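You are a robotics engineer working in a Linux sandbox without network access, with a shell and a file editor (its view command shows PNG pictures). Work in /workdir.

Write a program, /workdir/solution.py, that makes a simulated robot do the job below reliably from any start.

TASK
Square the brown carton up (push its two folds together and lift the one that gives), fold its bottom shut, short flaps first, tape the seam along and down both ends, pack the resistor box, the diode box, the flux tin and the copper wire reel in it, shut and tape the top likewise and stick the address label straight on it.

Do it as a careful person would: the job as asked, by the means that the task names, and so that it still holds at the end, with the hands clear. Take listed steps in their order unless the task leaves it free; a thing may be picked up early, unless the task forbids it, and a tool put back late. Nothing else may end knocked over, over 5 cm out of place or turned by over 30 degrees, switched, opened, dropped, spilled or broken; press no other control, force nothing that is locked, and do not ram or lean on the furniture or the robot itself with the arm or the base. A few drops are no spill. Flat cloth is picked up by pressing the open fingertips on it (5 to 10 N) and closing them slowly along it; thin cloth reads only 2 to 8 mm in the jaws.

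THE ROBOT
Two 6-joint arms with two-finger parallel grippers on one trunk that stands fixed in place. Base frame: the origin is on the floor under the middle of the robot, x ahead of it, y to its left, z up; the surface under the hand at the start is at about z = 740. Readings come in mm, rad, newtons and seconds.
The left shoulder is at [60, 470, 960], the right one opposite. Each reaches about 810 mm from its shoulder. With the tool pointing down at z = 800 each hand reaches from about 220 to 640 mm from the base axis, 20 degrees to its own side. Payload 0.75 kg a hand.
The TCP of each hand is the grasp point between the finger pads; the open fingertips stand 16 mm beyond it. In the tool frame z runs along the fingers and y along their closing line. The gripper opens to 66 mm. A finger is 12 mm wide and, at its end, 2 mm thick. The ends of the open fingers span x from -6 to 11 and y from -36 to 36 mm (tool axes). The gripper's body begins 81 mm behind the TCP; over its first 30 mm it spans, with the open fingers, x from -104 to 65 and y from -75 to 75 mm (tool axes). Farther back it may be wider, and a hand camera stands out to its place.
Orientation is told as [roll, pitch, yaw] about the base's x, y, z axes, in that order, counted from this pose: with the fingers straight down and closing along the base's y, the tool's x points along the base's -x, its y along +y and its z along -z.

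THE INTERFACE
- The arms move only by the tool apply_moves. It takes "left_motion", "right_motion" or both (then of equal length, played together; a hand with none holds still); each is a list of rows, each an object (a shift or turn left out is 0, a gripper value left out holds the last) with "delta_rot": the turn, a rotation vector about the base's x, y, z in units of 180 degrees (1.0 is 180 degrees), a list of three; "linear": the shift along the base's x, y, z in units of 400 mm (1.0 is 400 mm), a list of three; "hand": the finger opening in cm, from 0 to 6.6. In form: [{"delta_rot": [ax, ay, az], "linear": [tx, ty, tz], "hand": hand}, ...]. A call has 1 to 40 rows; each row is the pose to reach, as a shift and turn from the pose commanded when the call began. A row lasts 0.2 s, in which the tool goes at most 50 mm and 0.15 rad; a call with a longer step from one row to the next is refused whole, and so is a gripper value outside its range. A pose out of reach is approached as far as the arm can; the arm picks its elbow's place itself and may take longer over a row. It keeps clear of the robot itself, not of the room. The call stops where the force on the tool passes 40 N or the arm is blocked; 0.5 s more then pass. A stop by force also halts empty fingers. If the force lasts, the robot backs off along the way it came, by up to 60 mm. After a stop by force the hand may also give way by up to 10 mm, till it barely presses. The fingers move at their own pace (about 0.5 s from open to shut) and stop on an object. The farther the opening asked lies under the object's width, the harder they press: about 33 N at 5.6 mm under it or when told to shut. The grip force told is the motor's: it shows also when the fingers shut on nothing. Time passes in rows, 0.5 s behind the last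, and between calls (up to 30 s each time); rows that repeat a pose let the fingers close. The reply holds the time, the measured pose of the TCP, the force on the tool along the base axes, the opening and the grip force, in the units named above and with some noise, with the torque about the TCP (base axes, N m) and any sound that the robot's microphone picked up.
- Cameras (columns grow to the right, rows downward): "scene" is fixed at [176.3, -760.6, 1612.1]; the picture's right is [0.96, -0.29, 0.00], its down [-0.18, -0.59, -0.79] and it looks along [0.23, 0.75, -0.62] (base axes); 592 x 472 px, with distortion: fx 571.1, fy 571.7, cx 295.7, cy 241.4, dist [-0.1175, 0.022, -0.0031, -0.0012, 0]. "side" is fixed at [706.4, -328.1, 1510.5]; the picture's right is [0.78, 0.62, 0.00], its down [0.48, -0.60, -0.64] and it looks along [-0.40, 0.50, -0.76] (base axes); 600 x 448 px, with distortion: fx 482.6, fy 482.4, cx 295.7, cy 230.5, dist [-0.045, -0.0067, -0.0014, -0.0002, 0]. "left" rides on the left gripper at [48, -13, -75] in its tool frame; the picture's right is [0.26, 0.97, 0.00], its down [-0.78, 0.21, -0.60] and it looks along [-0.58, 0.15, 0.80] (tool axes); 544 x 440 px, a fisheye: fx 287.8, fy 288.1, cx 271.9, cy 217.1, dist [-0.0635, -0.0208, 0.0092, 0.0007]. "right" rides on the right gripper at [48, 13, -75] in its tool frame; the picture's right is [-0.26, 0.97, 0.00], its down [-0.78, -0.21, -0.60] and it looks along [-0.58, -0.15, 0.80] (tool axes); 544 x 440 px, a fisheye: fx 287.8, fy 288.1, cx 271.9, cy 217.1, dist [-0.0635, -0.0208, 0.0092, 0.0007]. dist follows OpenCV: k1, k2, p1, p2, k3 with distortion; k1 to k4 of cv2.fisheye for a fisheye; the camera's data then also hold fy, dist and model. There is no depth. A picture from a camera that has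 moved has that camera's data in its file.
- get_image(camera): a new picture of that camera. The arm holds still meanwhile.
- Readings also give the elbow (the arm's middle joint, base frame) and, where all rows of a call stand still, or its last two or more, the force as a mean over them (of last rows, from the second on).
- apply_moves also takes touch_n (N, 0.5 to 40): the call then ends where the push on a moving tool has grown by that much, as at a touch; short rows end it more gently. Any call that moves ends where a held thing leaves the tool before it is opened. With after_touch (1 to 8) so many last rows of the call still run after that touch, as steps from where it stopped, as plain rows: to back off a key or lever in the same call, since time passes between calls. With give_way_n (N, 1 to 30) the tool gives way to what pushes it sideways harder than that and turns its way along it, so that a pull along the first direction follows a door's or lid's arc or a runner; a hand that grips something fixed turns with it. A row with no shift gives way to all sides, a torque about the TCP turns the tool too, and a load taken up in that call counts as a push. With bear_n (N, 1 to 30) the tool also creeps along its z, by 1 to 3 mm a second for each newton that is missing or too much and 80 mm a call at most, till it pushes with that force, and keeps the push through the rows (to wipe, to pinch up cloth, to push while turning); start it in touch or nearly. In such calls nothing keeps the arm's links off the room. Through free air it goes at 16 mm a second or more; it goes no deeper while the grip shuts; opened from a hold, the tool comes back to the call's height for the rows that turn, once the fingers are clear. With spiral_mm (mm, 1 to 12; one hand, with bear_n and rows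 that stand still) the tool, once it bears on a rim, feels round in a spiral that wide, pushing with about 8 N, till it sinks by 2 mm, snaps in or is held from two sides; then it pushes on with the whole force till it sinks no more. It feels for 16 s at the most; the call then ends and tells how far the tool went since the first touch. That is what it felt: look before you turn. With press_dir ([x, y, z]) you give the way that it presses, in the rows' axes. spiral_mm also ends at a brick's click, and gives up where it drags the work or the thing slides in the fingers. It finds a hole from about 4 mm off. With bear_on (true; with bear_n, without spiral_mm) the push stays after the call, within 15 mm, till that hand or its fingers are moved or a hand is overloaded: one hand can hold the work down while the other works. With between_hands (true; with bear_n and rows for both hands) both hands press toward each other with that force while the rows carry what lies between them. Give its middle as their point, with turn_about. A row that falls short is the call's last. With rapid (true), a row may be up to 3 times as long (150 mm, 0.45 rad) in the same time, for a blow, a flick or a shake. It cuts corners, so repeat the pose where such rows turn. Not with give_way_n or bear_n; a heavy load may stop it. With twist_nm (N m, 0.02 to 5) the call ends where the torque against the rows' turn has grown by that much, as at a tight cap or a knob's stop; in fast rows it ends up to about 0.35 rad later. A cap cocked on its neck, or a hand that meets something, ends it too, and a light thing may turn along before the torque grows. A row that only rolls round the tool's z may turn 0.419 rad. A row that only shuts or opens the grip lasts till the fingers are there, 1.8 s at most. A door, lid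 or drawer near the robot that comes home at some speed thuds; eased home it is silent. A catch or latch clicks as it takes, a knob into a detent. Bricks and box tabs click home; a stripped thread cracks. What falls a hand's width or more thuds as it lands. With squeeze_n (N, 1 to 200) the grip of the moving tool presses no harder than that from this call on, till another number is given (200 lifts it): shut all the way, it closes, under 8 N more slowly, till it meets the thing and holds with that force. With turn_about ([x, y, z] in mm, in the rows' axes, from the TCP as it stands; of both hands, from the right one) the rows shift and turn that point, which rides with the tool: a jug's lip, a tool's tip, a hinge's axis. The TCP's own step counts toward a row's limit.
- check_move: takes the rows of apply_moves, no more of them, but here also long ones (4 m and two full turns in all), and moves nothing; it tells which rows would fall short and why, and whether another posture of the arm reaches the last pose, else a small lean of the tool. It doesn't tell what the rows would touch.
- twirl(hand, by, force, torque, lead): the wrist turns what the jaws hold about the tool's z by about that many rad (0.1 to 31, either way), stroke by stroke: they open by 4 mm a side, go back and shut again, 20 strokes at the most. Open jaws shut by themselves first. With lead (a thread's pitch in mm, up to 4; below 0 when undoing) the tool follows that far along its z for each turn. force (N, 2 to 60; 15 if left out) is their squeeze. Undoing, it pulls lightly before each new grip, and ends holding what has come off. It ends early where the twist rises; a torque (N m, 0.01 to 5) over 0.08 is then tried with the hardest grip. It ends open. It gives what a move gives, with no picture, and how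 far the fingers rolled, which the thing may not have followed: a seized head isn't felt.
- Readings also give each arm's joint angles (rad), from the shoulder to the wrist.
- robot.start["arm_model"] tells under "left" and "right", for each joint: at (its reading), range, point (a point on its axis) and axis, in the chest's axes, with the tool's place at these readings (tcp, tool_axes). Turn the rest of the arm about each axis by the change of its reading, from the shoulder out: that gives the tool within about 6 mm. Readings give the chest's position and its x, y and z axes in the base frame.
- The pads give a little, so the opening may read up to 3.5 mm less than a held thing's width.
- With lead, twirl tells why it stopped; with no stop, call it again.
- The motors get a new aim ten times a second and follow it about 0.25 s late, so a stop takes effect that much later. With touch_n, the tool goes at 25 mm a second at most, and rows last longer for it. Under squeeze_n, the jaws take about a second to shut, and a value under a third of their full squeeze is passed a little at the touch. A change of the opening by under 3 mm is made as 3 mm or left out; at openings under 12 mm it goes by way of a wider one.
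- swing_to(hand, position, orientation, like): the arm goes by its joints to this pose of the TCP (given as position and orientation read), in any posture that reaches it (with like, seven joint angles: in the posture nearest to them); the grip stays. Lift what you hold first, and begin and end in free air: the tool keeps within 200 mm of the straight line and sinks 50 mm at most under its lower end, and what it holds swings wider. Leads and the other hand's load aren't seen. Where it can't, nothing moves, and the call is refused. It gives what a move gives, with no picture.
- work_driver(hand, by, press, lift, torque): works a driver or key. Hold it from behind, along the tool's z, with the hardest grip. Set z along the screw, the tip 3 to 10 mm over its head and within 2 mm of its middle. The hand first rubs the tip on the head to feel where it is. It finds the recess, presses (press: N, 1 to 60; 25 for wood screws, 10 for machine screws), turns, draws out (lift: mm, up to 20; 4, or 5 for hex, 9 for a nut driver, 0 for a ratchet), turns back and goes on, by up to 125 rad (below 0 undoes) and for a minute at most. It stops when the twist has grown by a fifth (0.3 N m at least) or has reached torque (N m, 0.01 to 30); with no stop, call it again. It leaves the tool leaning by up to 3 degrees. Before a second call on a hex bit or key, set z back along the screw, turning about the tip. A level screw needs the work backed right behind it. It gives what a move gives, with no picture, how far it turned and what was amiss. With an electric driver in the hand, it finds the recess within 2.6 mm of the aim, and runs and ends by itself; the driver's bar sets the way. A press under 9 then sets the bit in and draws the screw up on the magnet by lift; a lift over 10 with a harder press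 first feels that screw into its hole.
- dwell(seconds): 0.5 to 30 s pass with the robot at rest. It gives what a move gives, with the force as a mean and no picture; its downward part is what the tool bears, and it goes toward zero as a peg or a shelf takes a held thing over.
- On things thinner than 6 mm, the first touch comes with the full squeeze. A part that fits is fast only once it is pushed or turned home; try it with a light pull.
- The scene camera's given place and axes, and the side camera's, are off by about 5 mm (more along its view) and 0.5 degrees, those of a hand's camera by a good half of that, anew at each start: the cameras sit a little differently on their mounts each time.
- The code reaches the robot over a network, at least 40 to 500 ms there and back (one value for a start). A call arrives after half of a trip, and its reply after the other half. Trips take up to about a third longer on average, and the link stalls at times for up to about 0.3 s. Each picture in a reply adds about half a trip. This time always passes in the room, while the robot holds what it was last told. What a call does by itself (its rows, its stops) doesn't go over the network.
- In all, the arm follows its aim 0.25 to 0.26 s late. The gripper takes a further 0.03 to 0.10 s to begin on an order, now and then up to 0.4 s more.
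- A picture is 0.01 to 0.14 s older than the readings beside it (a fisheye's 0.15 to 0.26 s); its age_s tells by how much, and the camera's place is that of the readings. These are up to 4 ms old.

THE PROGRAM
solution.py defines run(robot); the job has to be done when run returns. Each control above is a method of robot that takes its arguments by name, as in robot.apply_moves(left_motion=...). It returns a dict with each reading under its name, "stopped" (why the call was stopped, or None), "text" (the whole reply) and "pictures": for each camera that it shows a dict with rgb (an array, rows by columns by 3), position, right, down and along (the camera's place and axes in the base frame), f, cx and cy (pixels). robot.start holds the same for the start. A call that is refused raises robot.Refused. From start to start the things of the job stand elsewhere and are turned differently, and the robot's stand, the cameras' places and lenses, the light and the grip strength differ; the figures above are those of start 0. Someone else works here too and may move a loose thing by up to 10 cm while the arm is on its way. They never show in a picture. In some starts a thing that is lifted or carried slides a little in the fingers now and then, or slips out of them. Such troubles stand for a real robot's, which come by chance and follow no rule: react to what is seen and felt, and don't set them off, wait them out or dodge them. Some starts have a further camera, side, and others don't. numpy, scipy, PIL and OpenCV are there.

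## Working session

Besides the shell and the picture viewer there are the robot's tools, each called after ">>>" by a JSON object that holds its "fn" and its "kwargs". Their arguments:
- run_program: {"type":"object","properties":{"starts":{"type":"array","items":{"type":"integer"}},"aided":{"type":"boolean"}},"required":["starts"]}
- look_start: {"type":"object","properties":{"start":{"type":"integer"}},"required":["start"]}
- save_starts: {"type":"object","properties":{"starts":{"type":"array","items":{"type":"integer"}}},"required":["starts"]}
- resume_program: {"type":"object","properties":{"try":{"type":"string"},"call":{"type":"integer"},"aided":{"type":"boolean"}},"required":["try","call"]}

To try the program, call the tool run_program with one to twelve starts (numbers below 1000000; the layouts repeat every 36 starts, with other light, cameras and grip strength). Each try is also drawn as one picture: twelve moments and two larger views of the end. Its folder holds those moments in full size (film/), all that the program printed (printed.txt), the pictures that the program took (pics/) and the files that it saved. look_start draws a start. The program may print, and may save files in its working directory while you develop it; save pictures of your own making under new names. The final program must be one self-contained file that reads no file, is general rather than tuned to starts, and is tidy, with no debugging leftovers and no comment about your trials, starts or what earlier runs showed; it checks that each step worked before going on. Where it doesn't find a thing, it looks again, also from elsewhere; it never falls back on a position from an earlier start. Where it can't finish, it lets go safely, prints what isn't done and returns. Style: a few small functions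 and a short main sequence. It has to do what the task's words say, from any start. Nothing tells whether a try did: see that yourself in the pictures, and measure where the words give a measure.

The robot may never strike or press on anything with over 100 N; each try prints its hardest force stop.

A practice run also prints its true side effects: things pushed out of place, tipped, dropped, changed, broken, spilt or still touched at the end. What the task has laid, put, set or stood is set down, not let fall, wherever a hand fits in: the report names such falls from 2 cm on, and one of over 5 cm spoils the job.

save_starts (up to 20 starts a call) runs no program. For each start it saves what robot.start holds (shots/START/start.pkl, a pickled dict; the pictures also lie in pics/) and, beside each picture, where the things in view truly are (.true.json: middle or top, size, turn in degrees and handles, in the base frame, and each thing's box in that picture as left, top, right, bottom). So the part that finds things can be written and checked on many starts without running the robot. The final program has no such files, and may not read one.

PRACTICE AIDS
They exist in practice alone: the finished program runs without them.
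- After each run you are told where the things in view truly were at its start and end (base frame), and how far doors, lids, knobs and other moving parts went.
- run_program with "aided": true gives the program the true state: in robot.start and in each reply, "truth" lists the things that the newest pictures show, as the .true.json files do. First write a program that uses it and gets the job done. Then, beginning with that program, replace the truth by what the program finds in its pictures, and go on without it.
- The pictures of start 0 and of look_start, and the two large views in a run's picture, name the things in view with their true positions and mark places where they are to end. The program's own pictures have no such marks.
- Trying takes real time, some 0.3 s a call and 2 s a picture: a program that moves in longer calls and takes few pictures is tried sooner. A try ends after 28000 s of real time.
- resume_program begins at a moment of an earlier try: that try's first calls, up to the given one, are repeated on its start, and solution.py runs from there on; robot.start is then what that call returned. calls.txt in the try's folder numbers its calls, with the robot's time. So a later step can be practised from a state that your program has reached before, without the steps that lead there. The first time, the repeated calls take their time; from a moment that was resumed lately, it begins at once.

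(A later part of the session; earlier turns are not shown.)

```bash
cd /workdir && cat src/p2_camera.py src/p3_find.py src/p3b_fit.py src/p3c_look.py src/p5_main.py
```

```text
# ---------------------------------------------------------------- the hand cameras

class View:
    """A picture of a hand's camera, with the place that it was truly taken from."""

    def __init__(self, hand, q, picture):
        self.hand, self.q, self.rgb = hand, q, picture['rgb']
        self.focal, self.centre = vec(picture['f'], picture['fy']), vec(picture['cx'], picture['cy'])
        self.lens = vec(*picture['dist'])
        axes = Rotation.from_matrix(np.transpose([picture[k] for k in ('right', 'down', 'along')]))
        p, R = forward(hand, q)
        self.on_tool = R.T @ (picture['position'] - p), R.T @ axes.as_matrix()

    def correct(self, offsets, mount):
        p, R = forward(self.hand, self.q + offsets)
        self.p = p + R @ (self.on_tool[0] + mount[:3])
        self.R = R @ cv2.Rodrigues(mount[3:])[0] @ self.on_tool[1]
        return self

    def pixels(self, points):
        c = (points - self.p) @ self.R
        out = np.hypot(c[..., 0], c[..., 1]) + 1e-9
        angle = np.minimum(np.arctan2(out, c[..., 2]), 1.4)
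        bent = angle * np.polyval([*self.lens[::-1], 1], angle * angle)
        return c[..., :2] * (bent / out)[..., None] * self.focal + self.centre

    def rays(self, pixels):
        """Unit directions in the camera's axes."""
        flat = cv2.fisheye.undistortPoints(((pixels - self.centre) / self.focal)[None], np.eye(3), self.lens)[0]
        rays = np.c_[flat, np.ones(len(flat))]
        return rays / norm(rays)[:, None]


def photograph(arm):
    arm.rig.wait(0.5)
    arm.rig.call('get_image', camera=arm.hand)
    return View(arm.hand, arm.joints(), arm.rig.last['pictures'][arm.hand]).correct(arm.offsets, arm.mount)


def features(view):
    grey = cv2.cvtColor(view.rgb, cv2.COLOR_RGB2GRAY)
    keys, looks = cv2.SIFT_create(contrastThreshold=0.012).detectAndCompute(grey, None)
    uv, size = np.array([k.pt for k in keys]) - 0.25, np.array([k.size for k in keys])
    u, v = uv.round().astype(int).T
    good = (cv2.blur(grey, (5, 5))[v, u] > 0.3 * np.percentile(grey, 80)) & (size < 14)
    good &= norm(uv - view.centre) < 262
    return uv[good], np.sqrt(looks / looks.sum(1, keepdims=True))[good], size[good]


def matches(views):
    """For each spot seen in two views: the views' numbers, its two rays and its weight."""
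    found, rows = [features(view) for view in views], []
    for (i, (uv_i, looks_i, size_i)), (j, (uv_j, looks_j, size_j)) in itertools.combinations(enumerate(found), 2):
        unlike = 1 - looks_i @ looks_j.T
        best, (first, second) = unlike.argmin(1), np.sort(unlike, 1)[:, :2].T
        good = (unlike.argmin(0)[best] == np.arange(len(best))) & (first < 0.6 * second)
        a = np.flatnonzero(good & (norm(uv_i - uv_j[best]) > 4))
        if len(a):
            weight = 1 / (1 + len(a) / 60) / (1 + (size_i[a] ** 2 + size_j[best[a]] ** 2) / 64)
            rows.append((np.full(len(a), i), np.full(len(a), j), views[i].rays(uv_i[a]),
                         views[j].rays(uv_j[best[a]]), weight))
    return [np.concatenate(column) for column in zip(*rows)]


# How far off an arm's joints and its camera's place and axes are expected to be.
ERROR_SCALE = np.r_[np.radians([1.2, 1.2, 1.2, 3, 2, 4]), [2.5] * 3, [0.004] * 3]


def fit_errors(views):
    """The errors of both arms that make the rays to each spot meet, and the share that do."""
    i, j, ray_i, ray_j, weight = matches(views)

    def misses(x):
        errors = dict(zip(HANDS, x.reshape(2, 12) * ERROR_SCALE))
        for view in views:
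            view.correct(*np.split(errors[view.hand], 2))
        p, R = np.array([view.p for view in views]), np.array([view.R for view in views])
        a, b, base = np.einsum('nij,nj->ni', R[i], ray_i), np.einsum('nij,nj->ni', R[j], ray_j), p[j] - p[i]
        across, level = np.cross(base, a), (a * b).sum(1)
        depth = (base * (a - level[:, None] * b)).sum(1) / (1 - level ** 2 + 1e-9)
        return (across * b).sum(1) / np.hypot(norm(across), norm(np.cross(base, b))), depth

    x = np.zeros(24)
    for scale in np.r_[np.geomspace(0.06, 0.002, 10), [0.002] * 3]:
        miss, depth = misses(x)
        J = np.transpose([misses(x + 1e-3 * step)[0] - miss for step in np.eye(24)]) / 1e-3
        w = weight * (depth > 60) * (depth < 1200) * (scale / (scale ** 2 + miss ** 2)) ** 2
        x -= np.linalg.solve(J.T @ (J * w[:, None]) + np.eye(24), J.T @ (w * miss) + x)
    return x.reshape(2, 12) * ERROR_SCALE, (abs(misses(x)[0]) < 0.003).mean()


# Tool poses (x, y, z, heading, tilt, spin) that show the table in many postures of each arm.
CALIBRATION = {
    RIGHT: [(300, -60, 1020, 20, 5, 0), (440, -60, 900, 0, -10, -15), (260, 100, 910, 0, 30, -70),
            (380, -30, 970, 40, 50, -90), (460, -120, 1030, 105, 65, 105), (250, 150, 920, 85, 50, 65),
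            (320, -160, 980, 65, 70, 105), (280, 40, 920, 0, 70, 110), (280, -180, 910, 25, 50, 20)],
    LEFT: [(330, 420, 1050, 0, 0, 0), (330, 220, 1050, -20, 5, 0), (520, 430, 990, -130, 35, -105),
           (460, 40, 910, -80, 25, 55), (250, 50, 910, 10, 50, -95), (390, 160, 910, -25, 55, -100),
           (320, 40, 1040, 35, 55, 100), (410, 250, 920, -45, 55, 100), (330, 440, 1010, -50, 55, 100),
           (260, 110, 940, -75, 40, -35), (280, 460, 1130, -15, 45, 110)]}


# ---------------------------------------------------------------- the shapes of the things

GOODS = {'resistor box': (84, 50, 30), 'diode box': (66, 44, 28), 'flux tin': (51, 51, 26),
         'copper wire reel': (52, 52, 32)}
# For each flap: the outward normal of its wall, and how far out and up its hinge is.
HINGES = {'near': (-X, 110, 47), 'far': (X, 110, 47), 'right': (-Y, 75, 51), 'left': (Y, 75, 51)}
# How the standing carton is turned in each of its other ways to lie.
LIES = {'standing': np.eye(3), 'on end': turn(Y, -90), 'lying': turn(Y, -90) @ turn(Z, -90)}


def carton_at(p, yaw, **shape):
    """The flaps' angles are those at its upper end; closed tells of the other end."""
    return Place(p, yaw, **{'lie': 'standing', 'shear': 90, 'closed': False, **dict.fromkeys(HINGES, 0), **shape})


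def beside(box, hand):
    """The frame of a square carton that shares the long wall on this side with a sheared one."""
    shear = box.shape['shear']
    return box.shifted(SIDE[hand] * 75 * cos(shear), SIDE[hand] * 75 * (sin(shear) - 1))


def carton_plates(shape):
    """The four corners of each wall and flap, in the carton's frame."""
    across, plates = vec(cos(shape['shear']), sin(shape['shear']), 0), []
    for flap, (outward, reach, height) in HINGES.items():
        if outward[0]:
            middle, half, normal = outward * reach, across * 75, np.cross(across, Z) * outward[0]
        else:
            middle, half, normal = across * reach * outward[1], X * 110, outward
        middle = middle + 2 * normal
        plates.append([middle + a * half + b * height * Z for a, b in SQUARE])
        for end, angle in ((1, shape[flap]), (-1, 90 * shape['closed'])):
            length = 38 * (end * Z * cos(angle) - normal * sin(angle))
            plates.append([middle + end * height * Z + length + a * half * 0.98 + b * length for a, b in SQUARE])
    return np.array(plates) @ LIES[shape['lie']].T


SQUARE = np.array([(-1, -1), (1, -1), (1, 1), (-1, 1)])


def block_of(thing):
    if 'size' in thing.shape:
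        return thing.p, thing.R, vec(*thing.shape['size']) / 2
    corners = carton_plates(thing.shape).reshape(-1, 3)
    return thing.point(*(corners.max(0) + corners.min(0)) / 2), thing.R, np.ptp(corners, axis=0) / 2 + 2


def outline(good, margin):
    """Points round a good's footprint."""
    length, width, _ = good.shape['size']
    angles = np.arange(0, 360, 15)
    ring = np.c_[cos(angles), sin(angles), 0 * angles]
    if length > width:
        ring /= abs(ring).max(1, keepdims=True)
    return good.p + ring * (length / 2 + margin, width / 2 + margin, 0) @ good.R.T


def gun_axes(angle):
    """The gun's axes in the tool frame when it has swung by an angle in the jaws."""
    return turn(Y, angle) @ DOWN


def hanging(angle, slid=(0, 0, 0)):
    """The grip on the gun: the angle that it has swung by, and its roller in the tool frame."""
    return angle, gun_axes(angle) @ (vec(234, -34, 0) + slid)


def blind_spots(views):
    return None


def is_taped(g):
    expect(g)
    find_carton(g)
    return True


# ---------------------------------------------------------------- looking for things

CAMERA, CLEAR_SIGHT = vec(48, 0, -75), turn(Y, -14) @ Z


def viewpoint(arm, point, distance, heading, tilt):
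    """A free pose, near the one wished for, whose camera has the point clear of the fingers."""
    room = arm.gauge()

    def pose(way):
        return at(point, aim(heading + way[0], tilt + way[1]), CAMERA + (distance + way[2]) * CLEAR_SIGHT)

    ways = itertools.product((0, -15, 15, -30, 30), (0, -10, 10, 20), (0, 50))
    return pose(max(ways, key=lambda way: min(room(inverse(arm.hand, pose(way))), 35) - norm(way) / 8))


def looks(g, sights):
    """Pictures of the free hands from their sights, and then from elsewhere, as long as asked for."""
    for shift in (0, 30, -30):
        hands = [hand for hand in sights if hand not in g.holding]
        for hand in hands:
            point, distance, heading, tilt = sights[hand]
            pose = viewpoint(g.arms[hand], point, distance + abs(shift), heading + shift, tilt)
            g.arms[hand].travel(pose, OPEN)
        yield [photograph(g.arms[hand]) for hand in hands]


def first_found(name, fit, attempts):
    for views in attempts:
        place = fit(views)
        if place is not None:
            return place
    raise Setback(f'the {name} is not to be seen')


def survey(g):
    """Looks at the right part of the table; the last one serves as long as nothing is touched."""
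    if g.survey:
        yield g.survey
    for g.survey in looks(g, {LEFT: (vec(480, 130, TABLE), 430, -50, 10), RIGHT: (vec(410, -20, TABLE), 380, 45, 0)}):
        yield g.survey


def find_good(g, name, arm=None):
    close = [[photograph(arm)]] if arm else []
    g.known[name] = first_found(name, lambda views: fit_good(g, name, views), itertools.chain(close, survey(g)))
    return g.known[name]


def find_label(g):
    label = first_found('label', lambda views: fit_label(g, views), survey(g))
    g.known.update(label=label.shifted(size=(114, 76, 2)), feeder=label.shifted(26, 0, -38, size=(120, 118, 75)))
    return label


def find_gun(g):
    point = g.gun.p if g.gun else vec(450, 560, 770)
    g.gun = first_found('tape gun', lambda views: fit_gun(g, views), looks(g, {LEFT: (point, 330, 40, 8)}))
    return g.gun


def find_gun_in_hand(g):
    g.grip = fit_grip(g, photograph(g.left))
    return g.grip


def find_carton(g):
    """Refine the carton as it is expected, unless it was seen and not touched since."""
    if g.carton is None or g.carton is not g.seen:
        point = block_of(g.carton)[0] if g.carton else vec(450, 280, TABLE)
        flat = g.carton is None or g.carton.shape['shear'] < 10
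        sights = {LEFT: (point, 430, -75, 5 if flat else 25), RIGHT: (point, 450 if flat else 400, 60, 32)}
        g.carton = g.seen = first_found('carton', lambda views: fit_carton(g, views), looks(g, sights))
    return g.carton


# ---------------------------------------------------------------- the job

JOB = (calibrate, clear_table, square_up, stand_on_top, push_shorts_singly, shut, tip_over, stand_on_bottom,
       pack_all, shut, stick_label)


def run(robot):
    g = Rig(robot)
    try:
        for arm in g.arms.values():
            arm.anchor()
        for stage in JOB:
            stage(g)
        g.travel({})
    except (Setback, Unfinished) as what:
        withdraw(g)
        print(f'Not done: {what}, and all that comes after it.')
```

```bash
cd /workdir && cat src/dev.py mk.py off.py d.sh; ls runs | tail -30
```

```text
# ================================================================ DEV HARNESS
import pickle, base64, zlib, sys, time
LOG, STATES, CALLS = [], {}, [0]
I = lambda v: ','.join('%d' % round(x) for x in v)
def say(*a):
    with open('dev.txt', 'a') as f: print('%d' % CALLS[0], *a, file=f)
def whence():
    f = sys._getframe(); o = []
    while f:
        n = f.f_code.co_name
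        if n in STEPNAMES and n not in o: o.append(n)
        f = f.f_back
    return '/'.join(o[::-1])
_call = Rig.call
def call(self, name, **a):
    CALLS[0] += 1
    _call(self, name, **a)
    t = self.last['text']
    if name != 'get_image' and name != 'dwell':
        extra = ' '.join(l for l in t.split('\n') if 'heard' in l or 'out of reach' in l)
        say('   .', whence(), 't%d' % self.last['t'], *['%s %s e%s F%s w%.0f' % (h[0], I(a_.tip()), I(a_.error()[:3]), I(a_.read('ft_force')), a_.width())
            for h, a_ in self.arms.items() if h + '_motion' in a or a.get('hand') == h], self.last['stopped'] or '', extra)
Rig.call = call
_photograph = photograph
def photograph(arm):
    v = _photograph(arm); v.truth = {t['name']: t for t in arm.rig.last.get('truth', [])}
    v.record = dict(hand=v.hand, q=v.q, picture=arm.rig.last['pictures'][arm.hand], offsets=arm.offsets, mount=arm.mount, call=CALLS[0], width=arm.width(),
                    other={h: (a.joints() + a.offsets, a.width()) for h, a in arm.rig.arms.items()})
    if 'calibrate' in whence(): LOG.append(dict(kind='cal', views=[v.record]))
    return v
def truths(g, views, enough):
    T = {}
    for v in views: T.update(v.truth)
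    for c in ('side', 'scene'):
        if enough(T) or not AIDED[0]: break
        if c in CAMS: g.call('get_image', camera=c); T.update({t['name']: t for t in g.last['truth']})
    return T
def plain(x):
    if isinstance(x, Place): return ('Place', x.p, x.yaw, x.shape)
    if isinstance(x, dict): return {k: plain(v) for k, v in x.items()}
    return x
def rich(x):
    if isinstance(x, tuple) and len(x) == 4 and isinstance(x[0], str): return Place(x[1], x[2], **x[3])
    if isinstance(x, dict): return {k: rich(v) for k, v in x.items()}
    return x
def show(x):
    if x is None: return 'None'
    if isinstance(x, Place): return '%s y%.0f ' % (I(x.p), x.yaw) + ' '.join(k[0] + (v if isinstance(v, str) else '%d' % v) for k, v in x.shape.items() if k != 'size')
    if isinstance(x, tuple): return 'a%.0f %s' % (x[0], I(x[1]))
    return str(x)
WALLS = ('front', 'back', 'left', 'right')
def wall_centres(T):
    ax = [-vec(*T[k]['axis']) for k in ('brown carton left wall', 'brown carton right wall', 'brown carton back wall') if k in T]
    if not ax: return None, {}
    a = ax[0] / norm(ax[0]); C = {}
    for w in WALLS:
        t = T.get('brown carton' if w == 'front' else f'brown carton {w} wall')
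        if t: C[w] = vec(*t['centre']); continue
        for end, s in (('top', 1), ('bottom', -1)):
            t = T.get(f'brown carton {w} {end} flap')
            if t: C[w] = vec(*t['pivot']) - s * a * (51 if w in ('front', 'back') else 47)
    return a, C
def true_carton(g, views):
    def enough(T):
        a, C = wall_centres(T)
        return len(C) == 4 and (sum('top flap' in k for k in T) == 4 or sum('bottom flap' in k for k in T) == 4)
    T = truths(g, views, enough); a, C = wall_centres(T)
    if len(C) < 3: return None, T
    for w, o, p, q in (('front', 'back', 'left', 'right'), ('back', 'front', 'left', 'right'), ('left', 'right', 'front', 'back'), ('right', 'left', 'front', 'back')):
        if w not in C: C[w] = C[p] + C[q] - C[o]
    c = sum(C.values()) / 4; u = C['left'] - C['right']; u /= norm(u)
    lie = 'standing' if abs(a[2]) > .7 else 'on end' if abs(u[2]) > .7 else 'lying'
    d = u if lie == 'standing' else a; yaw = np.degrees(np.arctan2(d[1], d[0])); ref = 25 if lie == 'standing' else 0
    yaw = (yaw - ref + 90) % 180 - 90 + ref; F = turn(Z, yaw) @ LIES[lie]; up = 'top' if a @ F[:, 2] > 0 else 'bottom'; low = 'bottom' if up == 'top' else 'top'
    loc = {w: (C[w] - c) @ F for w in WALLS}; names = {}
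    names['near'], names['far'] = sorted(('left', 'right'), key=lambda w: loc[w][0]); names['right'], names['left'] = sorted(('front', 'back'), key=lambda w: loc[w][1])
    w = loc[names['left']] - loc[names['right']]; th = next(180 - T[k]['now'] if 'back' in k else T[k]['now'] for k in ('brown carton right wall', 'brown carton left wall', 'brown carton back wall') if k in T)
    shear = th if (w[0] > 0) == (th < 90) else 180 - th
    prior = g.carton.shape if g.carton else {}
    flaps = {k: T.get(f'brown carton {w} {up} flap', {'now': prior.get(k, 0)})['now'] for k, w in names.items()}
    tilt = np.degrees(np.arccos(min(1, abs((a if lie == 'standing' else u if lie == 'on end' else np.cross(a, u))[2]))))
    return carton_at(c, yaw, lie=lie, shear=shear, closed=up == 'top', **flaps, tilt=tilt), T
def true_good(g, name, views):
    T = truths(g, views, lambda T: name in T); t = T.get(name)
    return t and Place(t['centre'], t['yaw'], size=GOODS[name]), T
def true_label(g, views):
    T = truths(g, views, lambda T: 'address label' in T); t = T.get('address label')
    return t and Place(t['centre'], t['yaw'] + 90), T
def true_gun(g, views):
    T = truths(g, views, lambda T: 'red tape gun' in T); t = T.get('red tape gun')
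    return Place(t['centre'], t['yaw']) if t else g.gun, T
def true_grip(g, view):
    T = truths(g, [view], lambda T: 'red tape gun' in T); t = T.get('red tape gun'); p, R = g.left.pose()
    if not t: return None, T
    c, h = (vec(*t['centre']) - p) @ R, (vec(*t['handles'][0]) - p) @ R; d = c - h
    a = np.degrees(np.arctan2(d[2], -d[0])); b = np.degrees(np.arcsin(d[1] / norm(d)) - np.arctan2(17, 93))
    return (a, c + gun_axes(a) @ turn(Z, b) @ (142.5, -51.5, 0)), T
def wrap(kind):
    real, true = globals().get('fit_' + kind), globals()['true_' + kind]
    def fit(g, *a):
        views = a[-1] if isinstance(a[-1], list) else [a[-1]]; prior = plain(dict(carton=g.carton, known=g.known, gun=g.gun, grip=g.grip))
        t0 = time.process_time(); got = real(g, *a) if kind in REAL else None; dt = time.process_time() - t0
        t, T = true(g, *a) if AIDED[0] else (None, {})
        LOG.append(dict(kind=kind, args=a[:-1], views=[v.record for v in views], prior=prior, true=plain(t), T=T, got=plain(got), where=whence(), call=CALLS[0]))
        say(whence(), kind, *a[:-1], 'TRUE', show(t), *(['GOT', show(got), '%.1fs' % dt] if kind in REAL else []))
        return got if kind in REAL else t
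    globals()['fit_' + kind] = fit
for kind in ('carton', 'good', 'label', 'gun', 'grip'): wrap(kind)
_print = print
def print(*a, file=None, **k):
    if file is None: say('PRINT', *a); _print(CALLS[0], *a, **k)
    else: _print(*a, file=file, **k)
AIDED, CAMS, FAILS = [True], ['scene'], []
def state(g):
    return dict(g={k: plain(getattr(g, k)) for k in vars(g) if k not in ('robot', 'last', 'arms', 'left', 'right', 'seen', 'survey')}, cams=CAMS,
                arms={h: {k: v for k, v in vars(a).items() if k != 'rig'} for h, a in g.arms.items()}, call=CALLS[0])
_roll_tape = roll_tape
def roll_tape(g, box):
    n = CALLS[0]; _roll_tape(g, box); print('rips', [l.count('rip') for l in open('dev.txt') if ' . ' in l and 'roll_tape' in l and int(l.split()[0]) > n and 'rip' in l])
def run(robot):
    g = Rig(robot); AIDED[0] = 'truth' in robot.start; first = 0
    try:
        if RESUME:
            S = pickle.loads(zlib.decompress(base64.b64decode(RESUME))); first = S['stage']; CALLS[0] = S['call']; CAMS[:] = S['cams']
            vars(g).update(rich(S['g']))
            for h, d in S['arms'].items(): vars(g.arms[h]).update(d)
        else:
            CAMS[:] = list(robot.start['pictures'])
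            for arm in g.arms.values(): arm.anchor()
        for k, stage in enumerate(STAGES):
            if k < first: continue
            STATES[k] = dict(state(g), stage=k); STATES[k] = pickle.loads(pickle.dumps(STATES[k])); say('STAGE', k, stage, 't%d' % g.last['t'])
            if k == STOP: break
            eval(stage)
        else: g.travel({}); print('DONE t%d' % g.last['t'])
    except (Setback, Unfinished) as what:
        print('Not done:', what, 'stage', k)
        if not QUIT: withdraw(g)
    finally:
        pickle.dump(STATES, open('states.pkl', 'wb')); pickle.dump(LOG, open('log.pkl', 'wb'))
SHUT = ['fold_shorts(g)', 'fold_longs(g)', 'tape(g)']
STAGES = (['calibrate(g)', 'clear_table(g)', 'square_up(g)', 'stand_on_top(g)', 'push_shorts_singly(g)'] + SHUT + ['tip_over(g)', 'stand_on_bottom(g)', 'pack_all(g)'] + SHUT + ['stick_label(g)'])
_withdraw = withdraw
def withdraw(g):
    FAILS.append(1)
    if len(FAILS) == QUIT: raise Unfinished('QUIT')
    _withdraw(g)
# python3 mk.py [final] [stop=K] [real=carton,good] [quit] [resume=RUN:STAGE] [x=extra.py]
import sys,re,pickle,zlib,base64,glob
o=dict(a.split('=') if '=' in a else (a,1) for a in sys.argv[1:])
P=['p1_core','p2_camera','p3_find','p3b_fit','p3c_look','p4_steps','p5_main']; rd=lambda f:open(f'/workdir/src/{f}.py').read()
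s=''.join(map(rd,P))
if 'final' not in o:
    res=''
    if 'resume' in o:
        run,st=o['resume'].split(':'); d,=glob.glob(f'/workdir/runs/{run}'); S=pickle.load(open(d+'/states.pkl','rb'))[int(st)]; res=base64.b64encode(zlib.compress(pickle.dumps(S))).decode(); print('resume',d.split('/')[-1],'call',S['call'])
    names=[n for n in re.findall(r'^def (\w+)',rd('p4_steps')+rd('p3c_look'),re.M) if n not in('require','step','first_found','looks','survey')]
    real=o.get('real',''); real='carton,good,label,gun,grip' if real=='all' else real
    s+=f"\nSTOP={o.get('stop',99)}; REAL={real.split(',')}; QUIT={o.get('quit',0)}; STEPNAMES={set(names)}\nRESUME='{res}'\n"+rd('dev')
    if 'x' in o: s+='\n'+rd(o['x'])
compile(s,'s','exec'); open('/workdir/solution.py','w').write(s)
# offline helpers: from off import *
import sys,pickle,glob,time,numpy as np
np.set_printoptions(precision=1,suppress=True,linewidth=170)
for f in ('p1_core','p2_camera','p3_find','p3b_fit'): exec(compile(open(f'/workdir/src/{f}.py').read(),f,'exec'))
def log(run): return pickle.load(open(glob.glob(f'/workdir/runs/{run}/log.pkl')[0],'rb'))
def view(r):
    v=View(r['hand'],r['q'],r['picture']).correct(r['offsets'],r['mount']); v.rec=r; return v
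def rich(x):
    if isinstance(x,tuple) and len(x)==4 and isinstance(x[0],str): return Place(x[1],x[2],**x[3])
    if isinstance(x,dict): return {k:rich(v) for k,v in x.items()}
    return x
def mont(ims,cols,name='a',scale=1):
    ims=[cv2.resize(np.ascontiguousarray(i),None,fx=scale,fy=scale,interpolation=cv2.INTER_AREA if scale<1 else cv2.INTER_CUBIC) if scale!=1 else i for i in ims]
    while len(ims)%cols: ims.append(0*ims[0])
    cv2.imwrite(f'/workdir/v/{name}.png',np.vstack([np.hstack(ims[i:i+cols]) for i in range(0,len(ims),cols)])[...,::-1])
def line(im,v,a,b,col=(0,255,0),s=1):
    P=v.pixels(np.linspace(a,b,12)); cv2.polylines(im,[np.int32(((P+.5)*s-.5)*16)],False,col,1,cv2.LINE_AA,4)
#!/bin/bash
# d.sh RUN START FROM TO [grep -v pattern]
awk -v a=$3 -v b=$4 '$1>=a && $1<=b' /workdir/runs/$1_start$2/dev.txt | sed -E 's/ +\. / /; s/(clear_table|square_up|pack_all|stand_on_top|stand_on_bottom)\///; s/ +$//' | cut -c1-170
082_start13
083_start13
084_start1
084_start13
084_start15
084_start24
084_start25
084_start6
085_start11
085_start13
085_start24
085_start25
085_start4
085_start6
086_start11
086_start13
086_start24
086_start25
086_start4
086_start6
087_start11
087_start24
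087_start25
087_start6
088_start0
088_start1
088_start17
088_start25
088_start31
088_start4
```

```bash
cd /workdir && for s in 0 25 31 4 1; do echo "=== $s"; grep -E "cage_folds|press_folds|PRINT|overfold" runs/088_start$s/dev.txt | sed -E 's/ +\. / /; s/(clear_table|square_up|pack_all)\///; s/pop\///' | cut -c1-150 | head -16; done
```

```text
=== 0
182 PRINT move the resistor box out of the way: it is not where it was put
232 cage_folds t397 l 373,469,848 e1,1,-1 F1,0,2 w66  
233 cage_folds t401 r 374,57,852 e-1,-1,-2 F-5,-6,0 w66  
234 cage_folds t402 l 373,467,763 e1,0,-1 F1,0,2 w7 r 374,56,766 e-1,3,-1 F-2,-4,1 w18  
235 cage_folds t403 l 375,467,760 e-1,0,1 F-2,0,2 w7 r 374,60,767 e0,-2,-1 F-5,-5,2 w18  
236 cage_folds t404 l 374,466,762 e0,0,-1 F-1,-2,-3 w7 r 371,56,763 e2,2,3 F1,2,1 w18  
237 cage_folds t405 r 373,59,766 e0,0,0 F-5,-6,2 w18  
238 cage_folds t406 l 375,468,762 e-1,-1,0 F-1,0,2 w7  
239 cage_folds t408 l 373,466,739 e1,-1,-1 F-9,1,12 w6 r 377,64,758 e-4,-4,-15 F-6,-9,20 w18  
240 cage_folds t410 l 372,452,740 e1,0,-2 F1,12,11 w7 r 367,80,758 e6,-8,-1 F-5,-6,2 w18  
241 cage_folds t411 l 371,442,741 e3,11,-2 F2,1,1 w7 r 362,86,761 e11,-14,-4 F-3,-4,2 w18  
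242 press_folds t412 l 369,430,742 e5,11,-2 F4,2,-2 w7 r 365,101,774 e9,-14,-10 F-5,-6,2 w18  
242 PRINT square the carton up: a finger has slipped off its fold
274 cage_folds t464 l 366,472,847 e1,0,0 F0,0,3 w66  
275 cage_folds t468 r 376,59,852 e-1,-1,-1 F-4,-5,1 w66  
276 cage_folds t469 l 368,469,762 e0,0,-1 F1,1,2 w5 r 377,59,766 e-1,2,-1 F-3,-2,2 w18  
=== 25
157 cage_folds t308 l 373,474,847 e0,0,0 F0,-1,3 w66  
158 cage_folds t312 r 369,60,853 e0,0,-3 F-3,-4,0 w66  
159 cage_folds t313 l 374,470,763 e0,0,-2 F1,1,2 w5 r 368,59,764 e0,3,1 F-3,-5,2 w18  
160 cage_folds t314 l 375,471,761 e-1,0,1 F-4,-1,3 w5 r 370,65,768 e-1,-2,-2 F-4,-5,2 w18  
161 cage_folds t315 r 368,62,764 e0,0,1 F1,1,2 w18  
162 cage_folds t316 l 373,469,762 e1,1,0 F5,2,-4 w5  
163 cage_folds t317 r 368,61,765 e1,1,0 F-4,-5,1 w18  
164 cage_folds t319 l 371,469,742 e3,-1,-3 F-9,5,23 w4 r 371,64,748 e-2,0,-5 F-2,-4,10 w17  
165 cage_folds t321 l 372,459,742 e1,-3,-1 F4,14,-3 w4 r 365,75,746 e3,1,1 F-6,-19,5 w16  
166 cage_folds t322 l 372,459,743 e2,-2,-2 F3,20,-3 w3 r 366,76,746 e2,0,1 F-3,-21,5 w16  
167 press_folds t323 l 371,458,744 e2,0,-2 F2,15,-4 w3 r 367,76,746 e2,0,7 F5,-7,-5 w16  
168 press_folds t324 l 371,456,744 e2,2,-2 F3,12,-4 w4 r 364,73,747 e5,3,21 F7,-2,-8 w17  
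169 press_folds t326 l 370,455,745 e3,3,-3 F2,16,-4 w3 r 364,72,747 e4,3,21 F7,-6,-7 w16  
170 press_folds t327 l 370,454,745 e3,3,-3 F3,21,-5 w2 r 365,73,748 e4,3,20 F6,-12,-6 w15  
171 press_folds t328 l 371,450,745 e2,2,-3 F5,15,-1 w3 r 360,67,746 e8,8,43 F7,-2,-10 w16  
172 press_folds t329 l 371,450,744 e2,-10,0 F-2,0,0 w5 r 360,65,747 e8,10,72 F-1,-2,0 w18 stopped in row 3 (right hand): the arm was blocked (hand on 
=== 31
152 PRINT move the flux tin out of the way: it is not in the fingers
208 cage_folds t357 l 374,491,847 e0,2,-1 F0,1,2 w66  
209 cage_folds t361 r 349,78,850 e0,2,1 F0,1,2 w66  
210 cage_folds t362 l 373,489,763 e1,1,-1 F1,1,2 w5 r 351,82,768 e-2,1,-3 F0,-1,2 w18  
211 cage_folds t363 l 374,490,760 e0,0,2 F-2,0,2 w5 r 349,82,764 e0,0,1 F-2,-7,2 w18  
212 cage_folds t364 l 374,490,761 e0,0,1 F0,0,-4 w5  
213 cage_folds t366 l 374,491,742 e0,-3,-3 F-10,4,19 w4 r 348,82,747 e0,2,-4 F-8,-19,18 w19  
214 cage_folds t367 l 372,478,743 e1,-2,-2 F4,13,-3 w4 r 348,97,746 e1,0,-1 F-9,-24,10 w16  
215 cage_folds t368 l 371,478,744 e2,-2,-3 F5,19,0 w3 r 349,98,746 e1,-1,0 F-5,-24,8 w16  
216 press_folds t369 l 371,478,744 e3,0,-2 F1,15,-3 w3 r 350,97,747 e0,0,6 F-2,-16,-3 w16  
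217 press_folds t370 l 370,477,745 e3,1,-3 F1,12,-3 w3 r 348,96,747 e1,2,20 F6,-2,-8 w16  
218 press_folds t371 l 370,476,745 e3,1,-3 F2,17,-4 w3 r 349,95,747 e1,2,20 F6,-6,-8 w15  
219 press_folds t372 l 370,475,745 e3,2,-3 F2,23,-4 w2 r 349,96,747 e1,2,20 F7,-11,-7 w14  
220 press_folds t374 l 370,472,745 e2,-1,-3 F-2,1,0 w5 r 347,90,746 e3,7,42 F-3,-4,1 w17 stopped in row 4 (right hand): the arm was blocked (hand on s
221 press_folds t375 l 370,473,746 e0,0,-1 F-1,0,-2 w5  
222 press_folds t375 r 347,90,746 e0,0,0 F1,0,0 w18  
=== 4
141 cage_folds t263 l 372,466,848 e2,1,-2 F0,0,2 w66  
142 cage_folds t267 r 372,53,853 e1,0,-3 F-4,-5,2 w66  
143 cage_folds t269 l 372,463,761 e2,0,1 F1,1,2 w6 r 373,55,767 e0,0,-2 F0,1,2 w18  
144 cage_folds t270 l 373,462,761 e1,1,0 F-5,0,1 w6 r 372,56,765 e1,-1,1 F-5,-6,2 w18  
145 cage_folds t271 l 374,464,762 e0,0,-1 F-4,-1,2 w6  
146 cage_folds t272 l 375,462,740 e-1,-1,-2 F-5,1,7 w6 r 372,57,742 e1,0,0 F-4,-4,8 w17  
147 cage_folds t274 l 372,443,741 e2,7,-1 F4,2,-3 w6 r 367,75,742 e6,-6,-1 F-4,-7,2 w18  
148 cage_folds t275 l 372,441,741 e2,8,-1 F3,8,-4 w6 r 367,77,742 e7,-7,-1 F-4,-12,3 w19  
149 press_folds t276 l 375,441,744 e-1,0,-3 F6,15,-4 w4 r 371,78,746 e3,-2,2 F-7,-21,2 w20  
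150 press_folds t277 l 374,440,744 e0,0,-3 F6,15,-4 w4 r 371,78,758 e2,-2,4 F3,-8,-4 w20  
151 press_folds t278 l 374,440,744 e0,1,-4 F4,18,-4 w4 r 371,78,759 e2,-2,3 F0,-17,-3 w21  
152 press_folds t280 l 374,439,744 e0,1,-4 F3,24,-4 w2 r 371,79,760 e2,-2,3 F4,-18,-2 w22  
153 press_folds t281 l 374,434,744 e0,1,-4 F6,16,-4 w4 r 365,72,757 e7,4,27 F2,-11,-8 w20  
154 press_folds t283 l 373,427,742 e1,-5,0 F0,1,-1 w6 r 366,64,756 e6,12,58 F1,0,0 w20 stopped in row 5 (right hand): the arm was blocked (hand on som
155 press_folds t283 l 372,428,742 e1,0,0 F-2,0,-1 w6  
156 press_folds t284 r 366,64,756 e0,0,0 F0,1,-1 w19  
=== 1
126 cage_folds t284 l 386,462,848 e-1,1,-1 F1,0,2 w66  
127 cage_folds t288 r 368,51,854 e0,-1,-3 F-4,-5,2 w66  
128 cage_folds t290 l 385,461,762 e0,-1,0 F2,2,2 w5 r 367,52,764 e1,0,2 F-4,-6,3 w18  
129 cage_folds t291 r 369,54,767 e-1,-1,-1 F4,6,-3 w18  
130 cage_folds t293 r 367,50,765 e1,2,1 F2,4,-3 w18  
131 cage_folds t294 r 369,54,770 e-1,-2,-4 F-3,-4,3 w18  
132 cage_folds t295 l 385,460,762 e0,0,-1 F2,1,-3 w5 r 367,53,766 e1,0,-1 F0,1,2 w18  
133 cage_folds t297 l 384,458,741 e1,0,-2 F-6,3,15 w5 r 367,53,745 e0,1,-2 F-7,-11,13 w18  
134 cage_folds t299 l 384,441,742 e1,5,-2 F4,2,-2 w5 r 364,73,746 e4,-6,-2 F-4,-6,3 w18  
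135 cage_folds t300 l 382,438,742 e2,8,-2 F3,7,-3 w4 r 362,75,747 e6,-8,-3 F-2,-8,2 w19  
136 press_folds t302 l 384,438,743 e1,0,-2 F6,16,-3 w3 r 366,76,748 e3,-1,3 F-5,-20,1 w20  
137 press_folds t303 l 384,437,743 e0,0,-2 F4,17,-4 w3 r 368,76,762 e1,-2,3 F3,-10,-4 w20  
138 press_folds t305 l 383,436,743 e1,1,-2 F5,20,-6 w2 r 368,76,762 e1,-1,2 F3,-14,-3 w20  
139 press_folds t307 l 382,435,744 e2,2,-2 F5,24,-5 w2 r 368,76,763 e0,-2,2 F1,-21,-3 w21  
140 press_folds t308 l 383,434,743 e1,-2,-2 F5,21,-5 w2 r 369,76,785 e0,-2,1 F1,-14,-2 w20  
141 press_folds t310 l 384,425,743 e-1,-6,0 F5,16,-6 w3 r 371,72,816 e-2,2,1 F0,-14,0 w19  
```

```bash
cd /workdir && for s in 13 24 25 4 6 11; do echo "=== $s"; grep -E "square_up" runs/086_start$s/dev.txt | grep -v -E "drag|lay_ready" | sed -E 's/ +\. / /; s/(clear_table|square_up|pack_all)\///; s/pop\///' | cut -c1-130 | sed -n 3,19p; done
```

```text
=== 13
99 pop t206 r 368,58,846 e-1,0,-2 F-3,-5,1 w66  
100 pop t208 l 384,468,765 e-1,0,-3 F1,1,1 w7 r 367,58,760 e0,2,0 F-3,-5,1 w18  
101 pop t209 l 383,468,762 e0,0,1 F1,1,1 w7 r 367,63,761 e-1,-3,-2 F-1,-3,2 w18  
102 pop t210 r 364,58,756 e2,2,3 F1,2,2 w18  
103 pop t211 r 366,60,759 e0,0,1 F-4,-8,2 w18  
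104 pop t213 l 382,466,738 e2,-1,-2 F-9,4,21 w6 r 366,62,745 e0,3,-4 F-9,-16,15 w19  
105 pop t214 l 384,459,738 e-1,-4,-3 F2,12,3 w5 r 367,75,745 e0,0,-4 F-9,-22,13 w16  
106 press_folds t216 l 382,457,739 e1,-2,-1 F3,10,-5 w5 r 368,74,765 e-1,0,0 F6,-2,-3 w16  
107 press_folds t217 l 381,456,739 e2,-1,-2 F4,14,-4 w4 r 368,73,765 e-1,0,-1 F4,-7,-4 w15  
108 press_folds t218 l 380,454,739 e3,1,-2 F3,19,-5 w3 r 368,74,766 e-1,-1,-1 F4,-12,-2 w14  
109 press_folds t219 l 379,454,740 e4,2,-3 F3,25,-5 w2 r 369,74,767 e-2,-1,-2 F4,-17,-1 w13  
110 press_folds t221 l 381,449,740 e1,0,-2 F4,17,-3 w3 r 369,75,792 e-2,-2,-4 F0,-16,2 w15  
111 press_folds t223 l 382,436,741 e0,0,0 F4,9,-5 w5 r 370,75,824 e-3,-2,-7 F-1,-8,-1 w17  
112 overfold/press_folds t225 l 379,408,741 e2,1,1 F3,5,-4 w6 r 369,75,855 e-2,-2,-5 F0,-5,-2 w17  
113 overfold/press_folds t226 l 378,377,740 e2,1,1 F5,4,-6 w6 r 368,73,876 e-1,0,-3 F-1,-3,-3 w18  
114 overfold/press_folds t228 l 374,344,740 e4,2,1 F-4,1,1 w6 r 368,74,889 e-1,0,-3 F0,-4,-3 w18  
115 overfold/press_folds t230 l 374,314,741 e3,2,-1 F-4,1,1 w6 r 368,74,891 e-1,-1,-3 F1,0,-2 w18  
=== 24
183 pop t320 r 372,77,846 e0,0,-1 F-5,-6,1 w66  
184 pop t322 l 366,488,764 e-1,0,-1 F1,1,2 w5 r 374,79,760 e-1,1,0 F-2,-3,2 w18  
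185 pop t323 l 366,487,762 e-1,1,1 F2,1,2 w5 r 372,81,759 e1,-1,0 F-3,-4,2 w18  
186 pop t324 l 363,487,740 e2,-3,-4 F-10,6,26 w4 r 370,85,743 e2,-2,-2 F-8,-13,10 w18  
187 pop t326 l 366,481,740 e0,-7,-5 F-3,19,18 w4 r 370,95,742 e2,-2,-2 F-6,-17,8 w17  
188 press_folds t327 l 366,478,741 e0,-3,-4 F3,10,-3 w4 r 369,93,762 e3,0,2 F6,0,-2 w17  
189 press_folds t328 l 365,476,742 e0,-1,-4 F3,13,-2 w3 r 368,92,763 e4,1,2 F0,-11,-2 w16  
190 press_folds t329 l 363,474,743 e2,1,-5 F2,17,-2 w3 r 369,92,763 e3,0,1 F2,-14,-3 w16  
191 press_folds t330 l 362,474,742 e3,1,-5 F3,25,-4 w2 r 370,94,765 e2,-1,0 F5,-16,0 w15  
192 press_folds t332 l 365,468,742 e0,0,-4 F3,18,-2 w3 r 370,94,791 e2,-1,-3 F0,-14,0 w16  
193 press_folds t333 l 363,455,741 e2,1,1 F5,9,-6 w4 r 372,97,825 e0,-4,-7 F0,-7,-1 w17  
194 overfold/press_folds t335 l 364,428,742 e2,1,0 F5,4,-5 w4 r 373,96,853 e0,-3,-3 F1,-3,-2 w18  
195 overfold/press_folds t337 l 365,398,742 e1,-1,0 F4,3,-5 w5 r 372,96,877 e1,-3,-5 F0,-3,-3 w18  
196 overfold/press_folds t338 l 365,366,742 e3,-1,-1 F-4,4,4 w5 r 371,95,890 e1,-2,-4 F1,-2,-2 w18  
197 overfold/press_folds t340 l 367,337,743 e1,-1,-2 F-4,4,5 w5 r 372,96,893 e1,-3,-5 F0,-2,-2 w18  
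198 overfold t341 r 371,97,887 e1,-2,-4 F1,1,14 w19  
199 overfold t343 l 364,410,937 e4,1,4 F0,0,-4 w5  
=== 25
161 pop t314 r 367,58,847 e0,-1,-2 F-4,-5,1 w66  
162 pop t315 l 379,468,764 e1,0,-1 F2,1,1 w5 r 368,58,760 e-1,3,0 F-4,-6,2 w18  
163 pop t316 l 381,468,762 e-1,0,1 F-4,0,2 w5 r 367,63,761 e0,-2,-1 F-4,-6,2 w18  
164 pop t317 r 364,59,757 e3,1,2 F5,6,-4 w18  
165 pop t318 r 367,60,761 e0,0,-1 F0,0,-2 w18  
166 pop t320 l 381,466,742 e-1,-2,-6 F-13,6,29 w4 r 373,66,747 e-5,-1,-7 F-3,-5,8 w17  
167 pop t322 l 382,462,743 e-2,-8,-7 F0,-1,0 w5 r 369,76,746 e-2,-1,-6 F2,4,-1 w18 stopped in row 4 (left hand): the force on the 
168 pop t323 l 382,462,743 e0,0,0 F-2,-1,2 w5  
169 pop t323 r 369,76,747 e0,0,0 F-2,-1,0 w18  
201 pop t380 l 375,469,849 e1,1,-1 F0,1,2 w66  
202 pop t384 r 367,57,846 e0,0,-2 F-4,-5,1 w66  
203 pop t385 l 376,467,765 e0,1,-2 F1,1,3 w6 r 368,57,759 e-1,2,0 F-3,-5,3 w18  
204 pop t386 l 376,467,761 e0,1,1 F-4,-1,3 w6 r 367,61,760 e0,-2,-1 F-4,-6,2 w18  
205 pop t387 l 377,468,764 e-1,-1,-1 F2,0,-3 w6 r 366,58,758 e0,1,2 F4,7,-3 w18  
206 pop t388 l 376,468,761 e0,0,2 F2,2,2 w6 r 368,59,761 e-2,0,-2 F0,1,-3 w18  
207 pop t390 l 375,467,762 e0,0,1 F4,2,-3 w6 r 366,59,759 e1,0,0 F4,3,-4 w18  
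208 pop t391 l 374,465,742 e2,-2,-7 F-12,6,27 w4 r 370,64,748 e-3,-1,-7 F-1,-4,11 w18  
=== 4
124 pop t239 r 370,59,847 e0,1,-3 F-4,-5,1 w66  
125 pop t241 l 378,471,763 e0,-1,0 F1,1,3 w7 r 370,58,758 e0,4,1 F-4,-6,3 w18  
126 pop t242 r 370,63,760 e0,-1,0 F-4,-6,2 w18  
127 pop t244 l 377,467,740 e2,-1,-5 F-9,4,23 w6 r 368,65,740 e1,1,1 F-5,-9,7 w18  
128 pop t245 l 377,466,741 e1,-10,-5 F-7,21,20 w7 r 365,81,740 e4,-5,1 F-5,-10,2 w18  
129 press_folds t247 l 378,452,742 e0,6,-5 F2,1,-2 w6 r 365,85,771 e5,-9,-6 F5,7,-3 w18  
130 press_folds t248 l 376,447,743 e2,10,-5 F2,2,-1 w6 r 360,88,772 e10,-12,-7 F2,5,-3 w18  
131 press_folds t249 l 374,442,745 e4,15,-7 F2,1,-1 w6 r 355,91,775 e15,-15,-10 F2,2,-3 w18  
132 press_folds t250 l 373,437,745 e5,21,-7 F3,1,-1 w7 r 351,96,777 e19,-20,-12 F2,0,-2 w18  
133 press_folds t251 l 374,437,743 e3,14,-6 F4,2,-1 w7 r 355,92,796 e15,-16,-8 F1,2,-4 w18  
134 press_folds t252 l 375,432,743 e3,6,-1 F4,2,-2 w6 r 362,85,824 e8,-10,-7 F0,-1,-4 w18  
135 overfold/press_folds t254 l 376,408,744 e1,4,-2 F5,2,-4 w6 r 364,82,855 e5,-7,-4 F-2,-1,-4 w18  
136 overfold/press_folds t256 l 376,378,744 e0,2,-2 F6,2,-2 w6 r 365,81,876 e5,-6,-3 F0,0,-4 w18  
137 overfold/press_folds t257 l 375,347,743 e1,0,-2 F-5,4,7 w7 r 366,81,888 e4,-5,-3 F0,-1,-3 w18  
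138 overfold/press_folds t259 l 376,318,743 e-1,1,-3 F-2,3,6 w6 r 366,81,891 e4,-5,-3 F-1,-1,-4 w18  
139 overfold t260 r 365,76,869 e5,1,13 F1,2,2 w18  
140 overfold t262 l 376,394,939 e0,-1,1 F-1,0,-3 w7  
=== 6
120 pop t224 r 377,62,846 e0,0,-1 F-5,-6,1 w66  
121 pop t225 l 377,472,764 e1,0,-2 F2,1,1 w7 r 377,64,762 e0,1,-2 F-1,-3,2 w18  
122 pop t226 l 377,472,761 e1,0,2 F-5,-2,2 w7 r 378,64,759 e-1,1,1 F-4,-6,2 w18  
123 pop t227 l 380,472,764 e-2,0,-1 F5,2,-3 w7  
124 pop t228 l 378,472,763 e-1,0,-1 F3,1,2 w7  
125 pop t229 l 376,466,738 e1,3,-3 F-6,0,17 w6 r 377,67,744 e-1,1,-4 F-9,-16,14 w18  
126 pop t231 l 376,465,739 e1,-7,-3 F-5,18,17 w8 r 378,80,745 e-1,-1,-4 F-8,-16,11 w18  
127 press_folds t232 l 378,460,739 e0,0,-2 F2,9,-4 w6 r 378,77,761 e-1,1,4 F4,-3,-3 w17  
128 press_folds t233 l 377,459,740 e1,1,-2 F2,13,-3 w5 r 377,76,761 e0,1,3 F4,-8,-3 w16  
129 press_folds t234 l 376,458,740 e1,2,-2 F4,18,-4 w5 r 377,77,762 e0,0,2 F4,-12,-2 w16  
130 press_folds t235 l 375,457,740 e3,2,-3 F2,24,-3 w4 r 377,78,763 e0,0,2 F1,-21,-2 w15  
131 press_folds t237 l 376,453,740 e2,0,-2 F4,18,-5 w5 r 380,80,793 e-3,-3,-6 F4,-9,0 w16  
132 press_folds t238 l 376,440,742 e1,1,0 F4,8,-4 w6 r 380,80,824 e-3,-3,-6 F0,-7,-1 w17  
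133 overfold/press_folds t240 l 376,412,742 e1,1,0 F5,5,-5 w6 r 380,79,854 e-3,-2,-4 F1,-3,-1 w18  
134 overfold/press_folds t242 l 376,381,740 e1,1,1 F4,3,-5 w6 r 379,78,875 e-2,0,-2 F0,-3,-3 w18  
135 overfold/press_folds t243 l 376,350,741 e2,0,0 F-4,2,1 w7 r 379,79,888 e-2,-2,-3 F1,-1,-3 w18  
136 overfold/press_folds t245 l 376,320,740 e1,0,0 F-4,2,2 w7 r 379,79,890 e-2,-2,-2 F0,-3,-2 w18  
=== 11
169 pop t303 r 360,80,848 e-1,-2,-4 F-3,-4,2 w66  
170 pop t304 l 390,486,763 e2,2,0 F-1,0,1 w5 r 359,78,760 e0,3,-1 F-5,-6,1 w18  
171 pop t305 l 393,487,761 e0,0,1 F-4,0,1 w5 r 359,81,759 e0,0,1 F-4,-6,3 w18  
172 pop t307 l 394,487,740 e-2,-3,-5 F-9,4,20 w4 r 360,85,743 e0,0,-3 F-7,-14,11 w18  
173 pop t308 l 395,479,741 e-3,-5,-5 F3,12,6 w4 r 360,97,743 e1,-2,-2 F-7,-19,9 w17  
174 press_folds t310 l 393,476,741 e-2,-1,-3 F4,8,-4 w4 r 359,95,762 e1,-1,3 F3,-1,-4 w17  
175 press_folds t311 l 393,475,742 e-1,0,-4 F3,13,-4 w4 r 359,95,762 e2,-1,2 F4,-6,-3 w16  
176 press_folds t312 l 391,474,742 e0,1,-4 F5,18,-5 w3 r 359,96,763 e1,-3,1 F2,-9,-2 w16  
177 press_folds t313 l 390,474,742 e1,1,-4 F3,24,-4 w2 r 359,97,764 e1,-3,1 F3,-14,-1 w15  
178 press_folds t314 l 390,469,741 e0,0,-3 F6,17,-4 w3 r 361,98,791 e0,-4,-3 F0,-10,-1 w16  
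179 press_folds t316 l 389,455,742 e0,1,0 F4,8,-5 w4 r 360,98,823 e0,-4,-5 F0,-5,-2 w17  
180 overfold/press_folds t318 l 388,428,741 e0,0,1 F4,4,-4 w5 r 360,97,855 e1,-3,-4 F-1,-3,-3 w18  
181 overfold/press_folds t319 l 385,396,741 e0,1,1 F4,3,-6 w5 r 360,98,877 e0,-4,-4 F0,-2,-3 w18  
182 overfold/press_folds t321 l 383,365,741 e0,0,0 F1,6,3 w5 r 360,97,889 e0,-4,-3 F0,-2,-2 w18  
183 overfold/press_folds t322 l 382,338,742 e-1,-2,-1 F-4,8,6 w5 r 360,98,892 e0,-4,-5 F4,3,-1 w18  
184 overfold t324 r 361,98,887 e-1,-2,-5 F0,-4,15 w19  
185 overfold t326 l 381,410,940 e-1,1,0 F0,-1,-3 w5  
```

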